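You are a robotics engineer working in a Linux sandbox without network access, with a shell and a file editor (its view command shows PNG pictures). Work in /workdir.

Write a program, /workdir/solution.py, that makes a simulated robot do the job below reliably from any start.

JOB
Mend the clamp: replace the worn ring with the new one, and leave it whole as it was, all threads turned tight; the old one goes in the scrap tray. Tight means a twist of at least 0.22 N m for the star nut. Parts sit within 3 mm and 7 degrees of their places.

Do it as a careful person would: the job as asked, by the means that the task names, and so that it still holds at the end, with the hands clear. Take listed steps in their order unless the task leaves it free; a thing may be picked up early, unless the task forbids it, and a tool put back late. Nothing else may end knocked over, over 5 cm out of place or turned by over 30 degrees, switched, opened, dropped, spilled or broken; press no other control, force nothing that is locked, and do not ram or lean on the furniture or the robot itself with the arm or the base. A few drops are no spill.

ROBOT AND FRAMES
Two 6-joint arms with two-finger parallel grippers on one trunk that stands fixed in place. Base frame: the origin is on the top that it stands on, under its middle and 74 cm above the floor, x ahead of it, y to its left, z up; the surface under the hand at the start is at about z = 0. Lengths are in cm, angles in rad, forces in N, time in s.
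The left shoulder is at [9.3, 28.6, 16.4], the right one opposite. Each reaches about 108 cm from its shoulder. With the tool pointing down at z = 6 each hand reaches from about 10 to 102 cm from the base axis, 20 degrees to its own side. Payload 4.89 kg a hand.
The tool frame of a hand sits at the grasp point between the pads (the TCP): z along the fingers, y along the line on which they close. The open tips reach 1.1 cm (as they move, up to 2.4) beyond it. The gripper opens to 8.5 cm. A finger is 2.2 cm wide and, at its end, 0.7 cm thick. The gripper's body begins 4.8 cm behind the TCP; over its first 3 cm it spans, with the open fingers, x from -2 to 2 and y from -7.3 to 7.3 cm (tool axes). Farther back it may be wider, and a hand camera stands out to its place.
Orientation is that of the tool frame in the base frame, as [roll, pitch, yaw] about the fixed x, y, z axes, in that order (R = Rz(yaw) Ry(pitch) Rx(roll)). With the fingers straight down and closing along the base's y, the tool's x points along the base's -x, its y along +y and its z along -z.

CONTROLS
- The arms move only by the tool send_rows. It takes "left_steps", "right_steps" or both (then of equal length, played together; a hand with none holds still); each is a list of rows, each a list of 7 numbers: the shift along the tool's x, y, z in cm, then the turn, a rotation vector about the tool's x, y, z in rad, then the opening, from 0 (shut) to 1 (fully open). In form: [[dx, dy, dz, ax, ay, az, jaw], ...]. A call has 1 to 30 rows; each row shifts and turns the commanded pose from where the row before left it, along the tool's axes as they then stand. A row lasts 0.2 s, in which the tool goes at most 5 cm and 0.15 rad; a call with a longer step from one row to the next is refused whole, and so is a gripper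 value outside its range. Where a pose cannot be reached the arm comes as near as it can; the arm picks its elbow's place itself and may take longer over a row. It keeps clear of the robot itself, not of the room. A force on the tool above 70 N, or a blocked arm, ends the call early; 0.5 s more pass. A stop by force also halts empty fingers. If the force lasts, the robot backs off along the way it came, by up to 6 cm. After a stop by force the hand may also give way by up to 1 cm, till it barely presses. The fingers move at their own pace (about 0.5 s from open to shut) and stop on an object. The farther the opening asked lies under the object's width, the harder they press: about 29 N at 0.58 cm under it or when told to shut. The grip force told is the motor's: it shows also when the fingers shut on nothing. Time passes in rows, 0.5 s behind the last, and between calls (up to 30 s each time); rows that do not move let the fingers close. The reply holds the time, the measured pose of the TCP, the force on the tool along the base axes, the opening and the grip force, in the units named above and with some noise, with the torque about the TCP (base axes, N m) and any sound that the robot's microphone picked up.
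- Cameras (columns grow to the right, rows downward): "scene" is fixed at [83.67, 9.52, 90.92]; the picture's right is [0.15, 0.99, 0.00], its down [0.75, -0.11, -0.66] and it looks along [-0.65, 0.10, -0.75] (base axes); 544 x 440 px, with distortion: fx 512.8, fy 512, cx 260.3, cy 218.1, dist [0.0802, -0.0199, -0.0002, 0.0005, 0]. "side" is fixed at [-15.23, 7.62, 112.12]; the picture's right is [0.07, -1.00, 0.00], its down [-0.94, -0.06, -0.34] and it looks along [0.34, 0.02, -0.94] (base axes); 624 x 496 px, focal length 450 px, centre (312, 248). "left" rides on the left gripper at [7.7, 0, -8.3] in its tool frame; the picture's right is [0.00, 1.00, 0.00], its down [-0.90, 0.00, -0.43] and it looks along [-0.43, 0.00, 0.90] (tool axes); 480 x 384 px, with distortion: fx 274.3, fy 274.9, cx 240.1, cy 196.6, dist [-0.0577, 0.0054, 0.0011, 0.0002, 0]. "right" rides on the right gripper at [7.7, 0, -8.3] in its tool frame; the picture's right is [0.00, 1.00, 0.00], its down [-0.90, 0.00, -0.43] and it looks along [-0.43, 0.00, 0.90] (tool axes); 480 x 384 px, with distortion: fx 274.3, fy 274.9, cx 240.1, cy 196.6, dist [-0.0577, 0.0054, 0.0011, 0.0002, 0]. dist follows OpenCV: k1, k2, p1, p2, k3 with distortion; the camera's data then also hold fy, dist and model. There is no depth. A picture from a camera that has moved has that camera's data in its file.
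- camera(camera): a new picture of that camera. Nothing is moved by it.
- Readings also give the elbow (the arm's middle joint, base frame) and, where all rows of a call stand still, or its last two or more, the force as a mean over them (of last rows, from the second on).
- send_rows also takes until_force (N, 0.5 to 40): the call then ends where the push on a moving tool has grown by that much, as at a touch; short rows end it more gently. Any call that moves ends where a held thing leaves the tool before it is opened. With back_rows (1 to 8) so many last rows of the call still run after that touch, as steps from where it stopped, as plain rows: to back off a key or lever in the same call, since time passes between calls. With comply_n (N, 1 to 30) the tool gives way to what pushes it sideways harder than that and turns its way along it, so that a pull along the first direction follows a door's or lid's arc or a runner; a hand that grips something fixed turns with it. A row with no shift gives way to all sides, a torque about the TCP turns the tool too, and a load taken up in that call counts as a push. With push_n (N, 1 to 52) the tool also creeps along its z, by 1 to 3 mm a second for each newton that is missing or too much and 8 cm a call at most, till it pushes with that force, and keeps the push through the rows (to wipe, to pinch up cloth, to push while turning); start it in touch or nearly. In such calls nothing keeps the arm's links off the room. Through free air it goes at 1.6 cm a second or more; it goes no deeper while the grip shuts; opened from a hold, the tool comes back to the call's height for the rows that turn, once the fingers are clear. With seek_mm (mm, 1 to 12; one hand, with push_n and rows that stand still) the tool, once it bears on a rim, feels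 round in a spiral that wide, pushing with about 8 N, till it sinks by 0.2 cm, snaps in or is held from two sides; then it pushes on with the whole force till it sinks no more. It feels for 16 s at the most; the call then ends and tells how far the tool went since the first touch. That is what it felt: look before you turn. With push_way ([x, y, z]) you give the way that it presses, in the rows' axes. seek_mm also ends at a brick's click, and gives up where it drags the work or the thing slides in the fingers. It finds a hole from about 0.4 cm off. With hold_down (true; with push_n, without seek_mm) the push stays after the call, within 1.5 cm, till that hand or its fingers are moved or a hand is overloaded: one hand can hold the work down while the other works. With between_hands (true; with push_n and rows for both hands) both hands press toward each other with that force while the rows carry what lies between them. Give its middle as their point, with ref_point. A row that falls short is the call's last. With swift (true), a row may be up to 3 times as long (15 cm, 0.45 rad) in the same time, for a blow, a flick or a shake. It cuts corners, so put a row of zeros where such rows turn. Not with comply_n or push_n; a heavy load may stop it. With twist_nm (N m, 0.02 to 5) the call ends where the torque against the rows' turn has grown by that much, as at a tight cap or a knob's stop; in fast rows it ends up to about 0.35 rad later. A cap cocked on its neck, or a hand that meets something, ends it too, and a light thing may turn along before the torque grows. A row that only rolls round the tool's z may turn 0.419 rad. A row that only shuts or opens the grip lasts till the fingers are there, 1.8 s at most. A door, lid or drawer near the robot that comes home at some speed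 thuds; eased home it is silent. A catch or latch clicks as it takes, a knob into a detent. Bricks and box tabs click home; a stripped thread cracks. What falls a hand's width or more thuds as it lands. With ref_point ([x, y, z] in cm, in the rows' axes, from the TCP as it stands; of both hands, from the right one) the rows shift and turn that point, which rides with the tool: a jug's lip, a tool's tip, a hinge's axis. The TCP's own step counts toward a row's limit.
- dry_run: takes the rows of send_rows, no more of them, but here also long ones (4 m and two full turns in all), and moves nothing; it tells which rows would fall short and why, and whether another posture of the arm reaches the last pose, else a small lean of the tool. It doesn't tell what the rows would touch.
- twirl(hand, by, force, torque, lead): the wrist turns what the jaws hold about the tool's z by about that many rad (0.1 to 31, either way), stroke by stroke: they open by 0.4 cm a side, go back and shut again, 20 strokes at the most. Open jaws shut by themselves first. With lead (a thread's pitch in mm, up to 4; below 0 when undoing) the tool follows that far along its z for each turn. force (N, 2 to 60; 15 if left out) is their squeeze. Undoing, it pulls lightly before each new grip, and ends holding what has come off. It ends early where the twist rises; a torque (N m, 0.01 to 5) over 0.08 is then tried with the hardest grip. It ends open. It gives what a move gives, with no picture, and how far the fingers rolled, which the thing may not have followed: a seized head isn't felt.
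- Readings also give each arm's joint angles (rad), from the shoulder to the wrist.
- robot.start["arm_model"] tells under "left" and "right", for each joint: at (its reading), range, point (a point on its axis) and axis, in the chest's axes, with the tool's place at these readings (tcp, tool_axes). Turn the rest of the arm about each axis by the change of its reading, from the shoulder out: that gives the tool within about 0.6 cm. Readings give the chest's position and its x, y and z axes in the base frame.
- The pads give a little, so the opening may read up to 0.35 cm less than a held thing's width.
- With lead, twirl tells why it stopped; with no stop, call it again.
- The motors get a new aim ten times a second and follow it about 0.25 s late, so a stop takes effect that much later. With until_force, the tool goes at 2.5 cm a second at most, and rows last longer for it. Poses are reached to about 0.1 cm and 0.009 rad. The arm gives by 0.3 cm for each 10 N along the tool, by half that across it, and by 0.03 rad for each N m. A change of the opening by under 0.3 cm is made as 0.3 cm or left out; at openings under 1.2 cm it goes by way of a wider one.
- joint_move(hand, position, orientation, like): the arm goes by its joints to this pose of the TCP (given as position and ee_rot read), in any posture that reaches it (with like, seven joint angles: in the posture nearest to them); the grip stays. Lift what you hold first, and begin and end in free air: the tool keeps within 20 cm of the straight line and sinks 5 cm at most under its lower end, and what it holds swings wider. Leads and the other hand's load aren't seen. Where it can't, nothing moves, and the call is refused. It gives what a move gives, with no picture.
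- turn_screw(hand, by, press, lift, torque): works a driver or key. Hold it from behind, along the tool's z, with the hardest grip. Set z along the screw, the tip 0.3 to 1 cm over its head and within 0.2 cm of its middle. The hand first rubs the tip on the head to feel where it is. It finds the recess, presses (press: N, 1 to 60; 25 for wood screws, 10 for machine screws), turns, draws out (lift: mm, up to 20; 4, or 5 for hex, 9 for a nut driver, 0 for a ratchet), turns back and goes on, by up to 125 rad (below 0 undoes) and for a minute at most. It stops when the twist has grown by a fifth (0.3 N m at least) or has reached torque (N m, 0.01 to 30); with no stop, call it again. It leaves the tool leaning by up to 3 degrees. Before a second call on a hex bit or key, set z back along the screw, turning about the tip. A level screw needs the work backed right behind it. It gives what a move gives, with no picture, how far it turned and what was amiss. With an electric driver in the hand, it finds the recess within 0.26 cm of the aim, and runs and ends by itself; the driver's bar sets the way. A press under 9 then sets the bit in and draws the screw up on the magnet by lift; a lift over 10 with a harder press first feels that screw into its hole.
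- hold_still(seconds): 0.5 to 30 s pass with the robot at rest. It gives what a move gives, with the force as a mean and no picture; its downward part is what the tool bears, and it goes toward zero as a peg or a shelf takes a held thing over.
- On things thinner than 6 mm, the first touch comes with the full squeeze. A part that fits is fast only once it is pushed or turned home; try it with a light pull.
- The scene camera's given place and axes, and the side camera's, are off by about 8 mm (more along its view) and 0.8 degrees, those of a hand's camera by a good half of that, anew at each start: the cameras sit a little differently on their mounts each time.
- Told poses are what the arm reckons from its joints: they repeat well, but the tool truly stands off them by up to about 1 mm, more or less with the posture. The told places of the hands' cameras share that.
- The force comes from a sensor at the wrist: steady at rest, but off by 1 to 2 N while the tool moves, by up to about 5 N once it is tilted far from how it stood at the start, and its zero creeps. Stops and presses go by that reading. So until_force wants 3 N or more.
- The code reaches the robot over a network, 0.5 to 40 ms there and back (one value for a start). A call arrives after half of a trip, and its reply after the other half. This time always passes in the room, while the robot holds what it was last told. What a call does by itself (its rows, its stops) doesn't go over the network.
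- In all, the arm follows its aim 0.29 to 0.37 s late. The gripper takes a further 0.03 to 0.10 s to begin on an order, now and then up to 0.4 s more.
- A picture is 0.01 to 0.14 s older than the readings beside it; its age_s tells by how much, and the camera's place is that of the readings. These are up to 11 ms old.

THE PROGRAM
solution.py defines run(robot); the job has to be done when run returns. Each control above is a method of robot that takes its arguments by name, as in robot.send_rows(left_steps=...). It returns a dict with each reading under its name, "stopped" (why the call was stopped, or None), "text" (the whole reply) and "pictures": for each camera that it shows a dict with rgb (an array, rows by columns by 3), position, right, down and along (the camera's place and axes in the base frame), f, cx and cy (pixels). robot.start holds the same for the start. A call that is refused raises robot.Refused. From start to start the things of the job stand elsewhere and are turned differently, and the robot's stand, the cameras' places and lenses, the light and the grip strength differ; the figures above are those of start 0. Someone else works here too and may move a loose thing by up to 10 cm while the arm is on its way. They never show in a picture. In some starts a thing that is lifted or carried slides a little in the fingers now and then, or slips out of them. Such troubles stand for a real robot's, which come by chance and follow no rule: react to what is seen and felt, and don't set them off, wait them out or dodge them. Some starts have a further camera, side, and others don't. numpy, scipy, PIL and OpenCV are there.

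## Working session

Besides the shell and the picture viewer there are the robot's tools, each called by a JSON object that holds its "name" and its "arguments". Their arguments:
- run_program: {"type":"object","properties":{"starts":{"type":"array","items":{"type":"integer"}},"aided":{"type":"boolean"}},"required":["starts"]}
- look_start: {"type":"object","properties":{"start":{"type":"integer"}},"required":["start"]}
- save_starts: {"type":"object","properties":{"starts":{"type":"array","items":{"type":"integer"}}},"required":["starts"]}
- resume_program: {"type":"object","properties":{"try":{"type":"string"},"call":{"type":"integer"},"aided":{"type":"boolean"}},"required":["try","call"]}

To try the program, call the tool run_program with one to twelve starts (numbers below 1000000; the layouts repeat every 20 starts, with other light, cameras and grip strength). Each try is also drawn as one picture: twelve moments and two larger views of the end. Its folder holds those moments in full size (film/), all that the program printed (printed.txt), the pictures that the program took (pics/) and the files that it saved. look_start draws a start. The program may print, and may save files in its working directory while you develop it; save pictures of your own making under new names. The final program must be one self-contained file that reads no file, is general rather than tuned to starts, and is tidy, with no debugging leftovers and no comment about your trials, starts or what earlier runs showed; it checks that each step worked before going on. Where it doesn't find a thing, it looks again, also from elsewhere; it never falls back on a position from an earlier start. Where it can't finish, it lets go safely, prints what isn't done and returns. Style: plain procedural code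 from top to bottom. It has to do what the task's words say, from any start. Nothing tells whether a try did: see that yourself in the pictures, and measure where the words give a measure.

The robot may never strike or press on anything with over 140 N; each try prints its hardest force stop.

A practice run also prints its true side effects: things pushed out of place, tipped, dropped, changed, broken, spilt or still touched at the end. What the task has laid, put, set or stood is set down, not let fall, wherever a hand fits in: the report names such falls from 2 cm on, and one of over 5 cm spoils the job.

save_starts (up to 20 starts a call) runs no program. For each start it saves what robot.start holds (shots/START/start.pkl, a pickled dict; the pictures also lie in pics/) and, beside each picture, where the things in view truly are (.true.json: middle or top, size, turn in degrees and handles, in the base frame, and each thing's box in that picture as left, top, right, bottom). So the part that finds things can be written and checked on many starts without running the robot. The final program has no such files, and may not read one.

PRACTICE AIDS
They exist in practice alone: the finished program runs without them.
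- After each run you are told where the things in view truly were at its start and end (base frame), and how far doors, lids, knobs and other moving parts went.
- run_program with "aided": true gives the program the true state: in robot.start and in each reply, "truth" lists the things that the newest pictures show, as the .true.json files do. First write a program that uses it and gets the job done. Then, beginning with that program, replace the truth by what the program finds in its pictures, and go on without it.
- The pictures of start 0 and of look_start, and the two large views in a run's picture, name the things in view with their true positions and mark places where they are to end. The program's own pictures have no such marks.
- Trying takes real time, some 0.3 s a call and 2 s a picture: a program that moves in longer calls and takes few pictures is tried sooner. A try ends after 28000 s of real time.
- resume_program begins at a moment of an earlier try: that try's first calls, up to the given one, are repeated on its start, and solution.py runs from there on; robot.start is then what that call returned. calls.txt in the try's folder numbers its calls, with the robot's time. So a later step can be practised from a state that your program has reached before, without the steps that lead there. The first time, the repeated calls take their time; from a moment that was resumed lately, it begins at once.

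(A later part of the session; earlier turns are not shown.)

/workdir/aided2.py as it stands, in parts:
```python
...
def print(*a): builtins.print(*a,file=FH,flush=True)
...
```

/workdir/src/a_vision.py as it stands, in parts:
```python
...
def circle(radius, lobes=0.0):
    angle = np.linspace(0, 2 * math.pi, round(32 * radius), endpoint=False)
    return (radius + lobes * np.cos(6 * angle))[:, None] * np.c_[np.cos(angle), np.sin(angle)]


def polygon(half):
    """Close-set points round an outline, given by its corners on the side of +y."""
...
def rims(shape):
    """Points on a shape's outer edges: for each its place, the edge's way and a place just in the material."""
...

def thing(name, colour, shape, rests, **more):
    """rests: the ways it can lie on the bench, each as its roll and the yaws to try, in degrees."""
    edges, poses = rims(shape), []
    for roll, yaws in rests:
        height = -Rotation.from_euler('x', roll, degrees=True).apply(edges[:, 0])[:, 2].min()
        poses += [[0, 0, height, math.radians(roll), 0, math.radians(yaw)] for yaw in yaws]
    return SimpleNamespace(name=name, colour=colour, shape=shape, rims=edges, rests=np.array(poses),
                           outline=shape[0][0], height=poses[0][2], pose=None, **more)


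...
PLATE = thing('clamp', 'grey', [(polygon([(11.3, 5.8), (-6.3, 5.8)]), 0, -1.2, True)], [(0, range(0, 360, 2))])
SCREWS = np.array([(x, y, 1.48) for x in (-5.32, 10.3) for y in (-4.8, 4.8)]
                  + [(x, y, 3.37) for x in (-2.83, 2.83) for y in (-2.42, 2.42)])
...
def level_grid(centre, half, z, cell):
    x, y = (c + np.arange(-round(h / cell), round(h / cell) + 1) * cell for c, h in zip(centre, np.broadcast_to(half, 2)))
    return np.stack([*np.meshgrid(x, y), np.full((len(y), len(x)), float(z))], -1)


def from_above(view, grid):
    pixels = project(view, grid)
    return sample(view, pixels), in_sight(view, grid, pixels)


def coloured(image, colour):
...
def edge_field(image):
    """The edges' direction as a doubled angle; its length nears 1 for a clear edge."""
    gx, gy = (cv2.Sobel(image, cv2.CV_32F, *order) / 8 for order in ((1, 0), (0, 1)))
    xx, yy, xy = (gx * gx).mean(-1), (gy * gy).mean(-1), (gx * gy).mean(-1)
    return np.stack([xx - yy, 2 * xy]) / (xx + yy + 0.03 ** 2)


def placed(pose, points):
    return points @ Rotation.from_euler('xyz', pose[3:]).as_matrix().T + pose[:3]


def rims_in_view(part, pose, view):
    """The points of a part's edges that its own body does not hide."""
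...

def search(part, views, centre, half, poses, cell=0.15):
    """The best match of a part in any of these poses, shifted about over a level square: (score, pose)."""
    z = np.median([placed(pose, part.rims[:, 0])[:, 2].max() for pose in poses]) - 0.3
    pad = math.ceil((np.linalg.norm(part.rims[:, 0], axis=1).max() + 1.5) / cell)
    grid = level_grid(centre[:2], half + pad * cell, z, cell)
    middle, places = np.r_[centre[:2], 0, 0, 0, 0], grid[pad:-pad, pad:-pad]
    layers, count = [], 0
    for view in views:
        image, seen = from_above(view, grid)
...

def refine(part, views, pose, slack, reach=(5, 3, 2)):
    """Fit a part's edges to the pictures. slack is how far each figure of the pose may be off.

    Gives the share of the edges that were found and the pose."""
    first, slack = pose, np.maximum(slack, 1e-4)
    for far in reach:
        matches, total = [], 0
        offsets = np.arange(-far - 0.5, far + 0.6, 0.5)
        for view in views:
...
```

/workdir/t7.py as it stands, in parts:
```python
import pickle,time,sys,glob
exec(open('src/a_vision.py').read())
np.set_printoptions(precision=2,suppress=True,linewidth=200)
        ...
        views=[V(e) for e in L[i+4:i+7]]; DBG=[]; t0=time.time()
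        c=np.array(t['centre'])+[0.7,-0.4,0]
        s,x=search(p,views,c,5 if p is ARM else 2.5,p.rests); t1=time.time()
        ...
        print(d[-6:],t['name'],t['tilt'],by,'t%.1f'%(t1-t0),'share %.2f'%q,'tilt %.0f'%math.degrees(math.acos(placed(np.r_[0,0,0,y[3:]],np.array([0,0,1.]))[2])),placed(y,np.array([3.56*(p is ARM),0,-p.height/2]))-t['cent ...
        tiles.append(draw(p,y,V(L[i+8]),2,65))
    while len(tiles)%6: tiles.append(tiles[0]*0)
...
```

View /workdir/v/m.png

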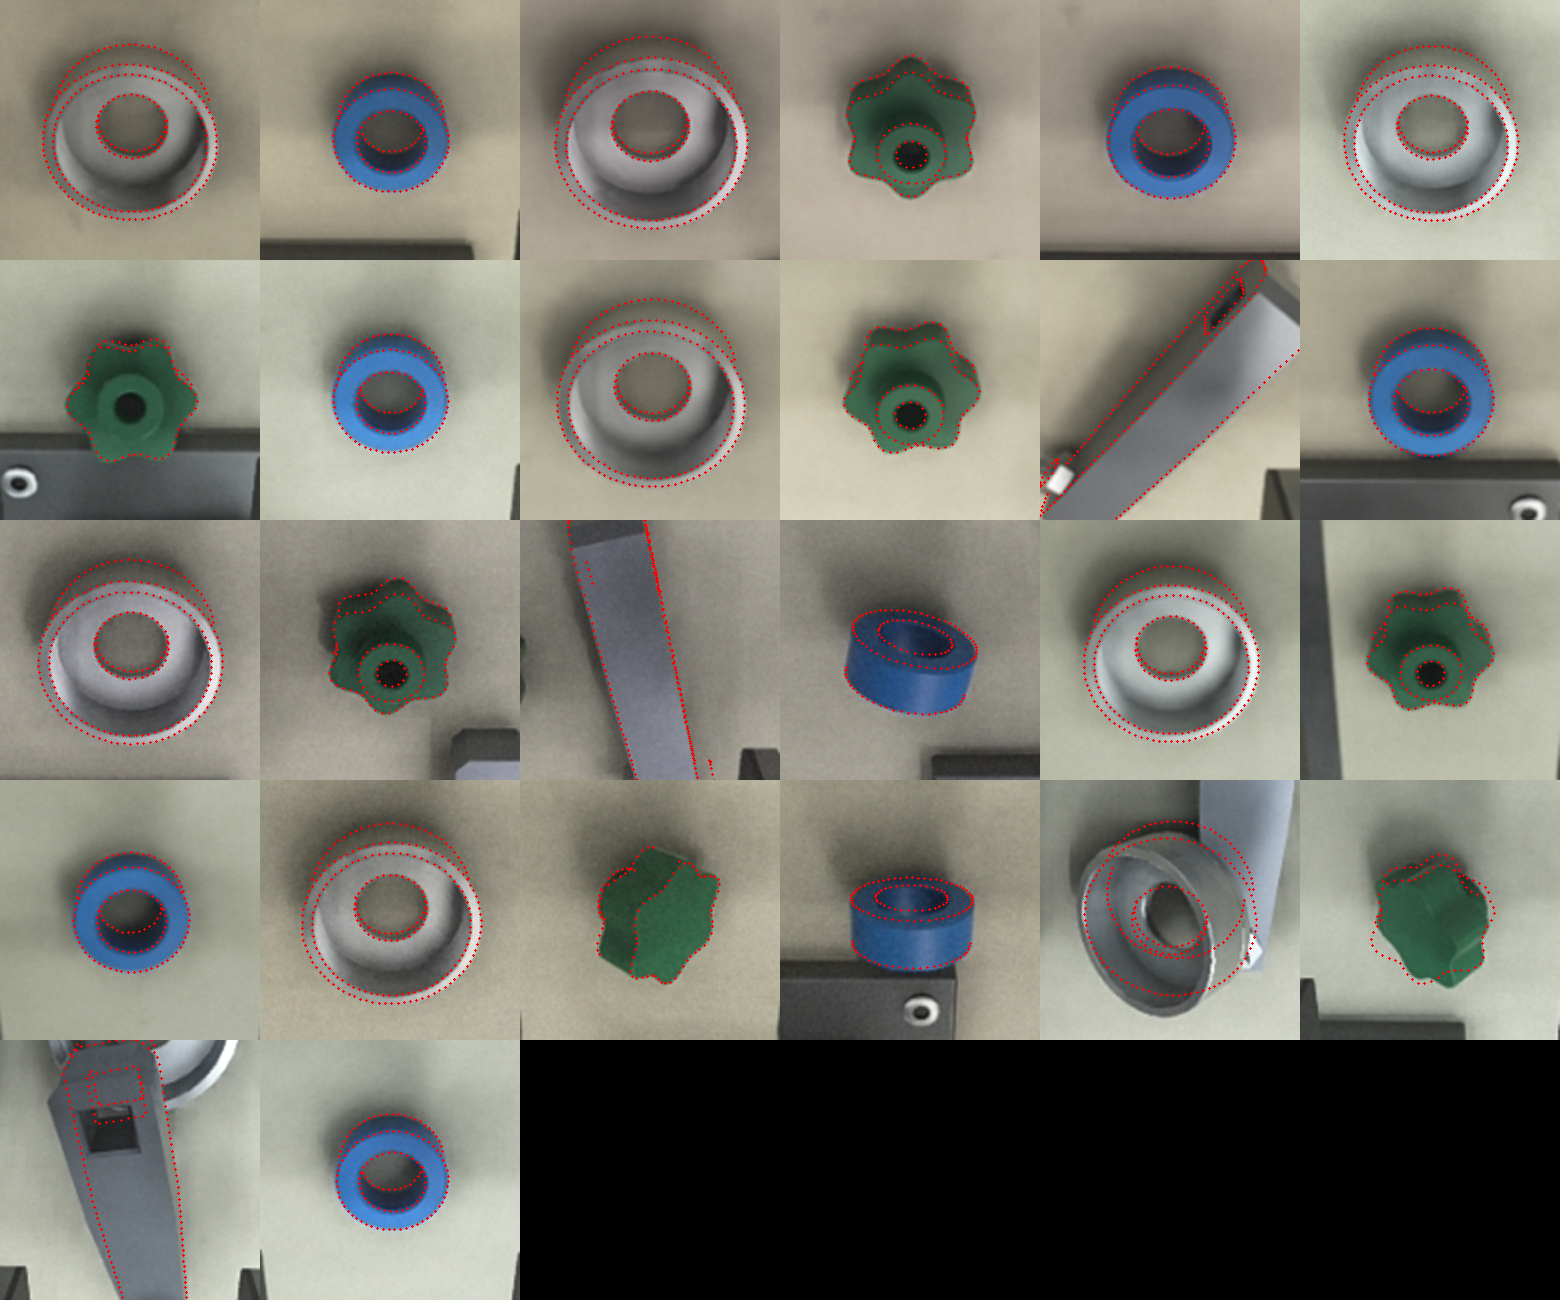

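```bash
cd /workdir && python3 - <<'E'
p='src/a_vision.py'; s=open(p).read()
a=s.index('def thing(name'); b=s.index('SCREWS = np.array')
s=s[:a]+'''def thing(name, colour, shape, lies, **more):
    """lies: the ways it may lie on the bench, upright first, each as a list of turns about z, x and z in degrees."""
    edges = rims(shape)
    middle = (edges[:, 0].min(0) + edges[:, 0].max(0)) / 2
    rests = []
    for turns in lies:
        turned = Rotation.from_euler('zxz', turns, degrees=True)
        lowest = (turned.as_matrix() @ edges[:, 0].T)[:, 2].min(1)
        rests.append(np.c_[-turned.apply(middle)[:, :2], -lowest, turned.as_euler('xyz')])
    return SimpleNamespace(name=name, colour=colour, shape=shape, rims=edges, middle=middle, rests=rests,
                           outline=shape[0][0], height=rests[0][0, 2], pose=None, **more)


def level(yaws):
    return [[(0, 0, yaw) for yaw in yaws]]


def tipped(leans, spins=(0,), step=15):
    return [[(spin, lean, yaw) for spin in spins for yaw in range(0, 360, step)] for lean in leans]


# seat: the height of its top on the clamp. grip: where the TCP holds it, ahead of and over its frame.
# width, opening: of the jaws on it and round it. step: the turn between two like grips.
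RING = [(circle(1.77), 0, -1.4, True), (circle(1.055), 0, -1.4, False)]
NUT = thing('star nut', 'green',
            [(circle(1.765, 0.185), 0, -1.4, True), (circle(0.9), -1.4, -2.4, True), (circle(0.4), -1.4, -2.4, False)],
            level(range(0, 60, 6)) + tipped((20, 46, 68, 90, 135, 158), (-20, 0, 20)) + [[(0, 180, yaw) for yaw in range(0, 60, 6)]],
            seat=14.6, grip=(0, 0.5), width=3.7, opening=5.8, step=math.pi / 3)
ARM = thing('clamp arm', 'grey',
            [(polygon([(8.65, 0.91), (3.2, 1.31), (-0.95, 1.31), (-1.5, 0.76)]), 0, -1.8, True),
             (polygon([(0.72, 0.72), (-0.72, 0.72)]), 0, -1.8, False),
             (circle(0.5) + [7.7, 0], 0.5, 0, True), (circle(0.28) + [7.7, 0], 1.2, 0.5, True)],
            level(range(0, 360, 4)) + tipped((-12, 12), (90,), 4) + tipped((-90, 90), step=4),
            seat=12.2, grip=(2.5, 0.75), width=2.6, opening=5.0, step=2 * math.pi)
GUARD = thing('chip guard', 'grey',
              [(circle(2.6), 0, -1.9, True), (circle(1.13), 0, -0.4, False), (circle(2.3), -0.4, -1.9, False)],
              level([0]) + tipped((20, 42, 65, 90, 115, 138, 160)) + [[(0, 180, 0)]],
              seat=8.9, grip=(0, 0.5), width=5.2, opening=7.3, step=math.pi / 8)
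WORN = thing('worn ring', 'brown', RING, level([0]) + tipped((22, 45, 68, 90)),
             seat=8.4, grip=(0, 1.35), width=3.6, opening=6.0, step=math.pi / 8)
NEW = thing('new ring', 'blue', RING, level([0]) + tipped((22, 45, 68, 90)),
            seat=8.4, grip=(0, 1.35), width=3.6, opening=6.0, step=math.pi / 8)
TRAY = thing('scrap tray', 'red', [(polygon([(6.5, 4.3), (5.8, 5), (-5.8, 5), (-6.5, 4.3)]), 0, -3, True)],
             level(range(0, 180, 4)), grip=(0, 0.15), opening=4.7, step=math.pi / 2)
PLATE = thing('clamp', 'grey', [(polygon([(11.3, 5.8), (-6.3, 5.8)]), 0, -1.2, True)], level(range(0, 360, 2)))
'''+s[b:]
a=s.index('def search(part'); b=s.index('def refine(part')
s=s[:a]+'''def search(part, views, poses, half, cell=0.15):
    """The best match of a part in any of these poses, each shifted about over a level square: (score, pose)."""
    bodies = np.array([placed(pose, part.rims[:, 0]) for pose in poses])
    centre, z = bodies.mean((0, 1))[:2], np.percentile(bodies[..., 2], 75)
    pad = math.ceil((np.abs(bodies[..., :2] - centre).max() + 1.5) / cell)
    grid = level_grid(centre, half + pad * cell, z, cell)
    layers, count = [], 0
    for view in views:
        image, seen = from_above(view, grid)
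        if seen[pad:-pad, pad:-pad].any():
            fields = np.dstack([*edge_field(image), coloured(image, part.colour)]) * seen[..., None]
            layers.append((view, fields.astype(np.float32)))
            count = count + seen[pad:-pad, pad:-pad]
    best = (0.0, poses[0])
    for pose in poses if layers else []:
        edges = tint = 0
        for view, fields in layers:
            points, along, inner = np.moveaxis(rims_in_view(part, pose, view), 1, 0)
            rays = placed(pose, np.array([points, points + 0.1 * along, 3 * inner - 2 * points])) - view.origin
            spot, ahead, inside = (view.origin + rays * (z - view.origin[2]) / rays[..., 2:])[..., :2] - centre
            angle = 2 * np.angle((ahead - spot) @ [1j, -1])
            kernels = np.zeros((2 * pad + 1, 2 * pad + 1, 3), np.float32)
            for layer, (at, value) in enumerate(((spot, np.cos(angle)), (spot, np.sin(angle)), (inside, 1))):
                column, row = np.clip(np.rint(at / cell).astype(int) + pad, 0, 2 * pad).T
                np.add.at(kernels[..., layer], (row, column), value / len(at))
            edges = edges + cv2.matchTemplate(fields[..., :2], kernels[..., :2], cv2.TM_CCORR) / np.maximum(count, 1)
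            tint = tint + cv2.matchTemplate(fields[..., 2], kernels[..., 2], cv2.TM_CCORR) / np.maximum(count, 1)
        score = edges * np.minimum(tint / 0.6, 1)
        row, column = np.unravel_index(score.argmax(), score.shape)
        if score[row, column] > best[0]:
            best = (float(score[row, column]), pose + np.r_[grid[row + pad, column + pad, :2] - centre, 0, 0, 0, 0])
    return best


'''+s[b:]
open(p,'w').write(s)
s=open('t7.py').read()
a=s.index("        c=np.array(t['centre'])"); b=s.index("        tiles.append(draw")
s=s[:a]+'''        c=np.r_[np.array(t['centre'][:2])+[0.7,-0.4],0,0,0,0]; R=[]
        for poses in p.rests:
            s,x=search(p,views,poses+c,2); q,y=refine(p,views,x,[.5,.5,.3,.15,.15,.15])
            n=np.mean([len(rims_in_view(p,y,v)) for v in views])
            R.append((round((q-0.35)*n),round(s,2),round(q,2),round(math.degrees(math.acos(placed(np.r_[0,0,0,y[3:]],np.array([0,0,1.]))[2]))),y))
        R.sort(key=lambda r:-r[0]); y=R[0][-1]
        print(d[-6:],t['name'],t['tilt'],*[tuple(map(float,r[:4])) for r in R[:1]+[r for r in R if abs(r[3]-R[0][3])>25][:1]],'t%.1f'%(time.time()-t0),placed(y,p.middle)-t['centre'])
'''+s[b:]
open('t7.py','w').write(s)
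E
python3 t7.py
```

```text
start0 chip guard 180 (103.0, 0.75, 0.77, 179.0) (29.0, 0.5, 0.47, 153.0) t2.5 [-0.02  0.06  0.02]
skip runs/023_start0
start0 new ring 180 (63.0, 0.91, 0.82, 2.0) (1.0, 0.4, 0.35, 54.0) t1.2 [0.01 0.03 0.04]
start1 chip guard 180 (111.0, 0.78, 0.8, 180.0) (25.0, 0.53, 0.45, 151.0) t2.8 [ 0.04 -0.02 -0.02]
start1 star nut 180 (58.0, 0.78, 0.82, 180.0) (39.0, 0.62, 0.83, 1.0) t4.7 [-0.04  0.03 -0.03]
start1 new ring 180 (63.0, 0.9, 0.82, 2.0) (4.0, 0.4, 0.38, 56.0) t0.8 [ 0.03 -0.01  0.03]
start2 chip guard 180 (104.0, 0.78, 0.77, 179.0) (29.0, 0.5, 0.47, 153.0) t1.8 [ 0.05  0.01 -0.05]
start2 star nut 160 (58.0, 0.62, 0.85, 162.0) (32.0, 0.67, 0.77, 13.0) t2.8 [ 0.   -0.03 -0.13]
start2 new ring 180 (59.0, 0.9, 0.79, 1.0) (2.0, 0.57, 0.37, 39.0) t0.8 [ 0.04 -0.04 -0.02]
start3 chip guard 180 (97.0, 0.75, 0.74, 179.0) (17.0, 0.68, 0.43, 6.0) t1.8 [-0.03 -0.01 -0.05]
start3 star nut 180 (59.0, 0.75, 0.83, 179.0) (35.0, 0.6, 0.77, 1.0) t2.8 [ 0.04 -0.02  0.02]
start3 clamp arm 90 (92.0, 0.53, 0.76, 90.0) (17.0, 0.46, 0.42, 13.0) t4.6 [-0.03  0.01 -0.07]
start3 new ring 180 (65.0, 0.89, 0.83, 2.0) (10.0, 0.58, 0.43, 31.0) t0.8 [-0.01 -0.    0.06]
start4 chip guard 180 (110.0, 0.78, 0.79, 180.0) (28.0, 0.63, 0.49, 14.0) t1.8 [-0.04  0.04  0.06]
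start4 star nut 180 (57.0, 0.72, 0.81, 180.0) (38.0, 0.56, 0.82, 1.0) t2.9 [0.01 0.08 0.08]
start4 clamp arm 90 (102.0, 0.5, 0.8, 90.0) (19.0, 0.45, 0.43, 13.0) t4.2 [0.04 0.05 0.02]
start4 new ring 90 (42.0, 0.7, 0.7, 91.0) (1.0, 0.36, 0.36, 27.0) t0.8 [-0.   -0.06 -0.05]
start6 chip guard 180 (94.0, 0.81, 0.73, 179.0) (25.0, 0.54, 0.45, 153.0) t1.7 [0.05 0.02 0.01]
start6 star nut 180 (54.0, 0.74, 0.79, 180.0) (34.0, 0.6, 0.76, 1.0) t2.7 [ 0.01 -0.04  0.04]
start6 new ring 180 (55.0, 0.9, 0.76, 1.0) (0.0, 0.42, 0.35, 58.0) t0.8 [ 0.04 -0.05 -0.01]
start7 chip guard 180 (108.0, 0.78, 0.79, 180.0) (27.0, 0.71, 0.47, 12.0) t1.7 [-0.03  0.04  0.01]
start7 star nut 46 (46.0, 0.74, 0.86, 44.0) (26.0, 0.53, 0.57, 136.0) t2.7 [-0.   -0.02 -0.  ]
start7 new ring 90 (39.0, 0.68, 0.67, 87.0) (8.0, 0.46, 0.42, 45.0) t0.8 [-0.02 -0.08 -0.2 ]
start8 chip guard 141 (85.0, 0.66, 0.69, 140.0) (47.0, 0.53, 0.59, 41.0) t1.7 [-0.    0.03  0.09]
start8 star nut 46 (45.0, 0.7, 0.85, 46.0) (26.0, 0.42, 0.57, 134.0) t2.7 [-0.01  0.03 -0.01]
start8 clamp arm 14 (87.0, 0.54, 0.71, 14.0) (10.0, 0.32, 0.4, 89.0) t4.2 [ 0.02 -0.    0.07]
start8 new ring 180 (62.0, 0.9, 0.82, 2.0) (9.0, 0.23, 0.42, 91.0) t0.7 [ 0.    0.02 -0.  ]
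```

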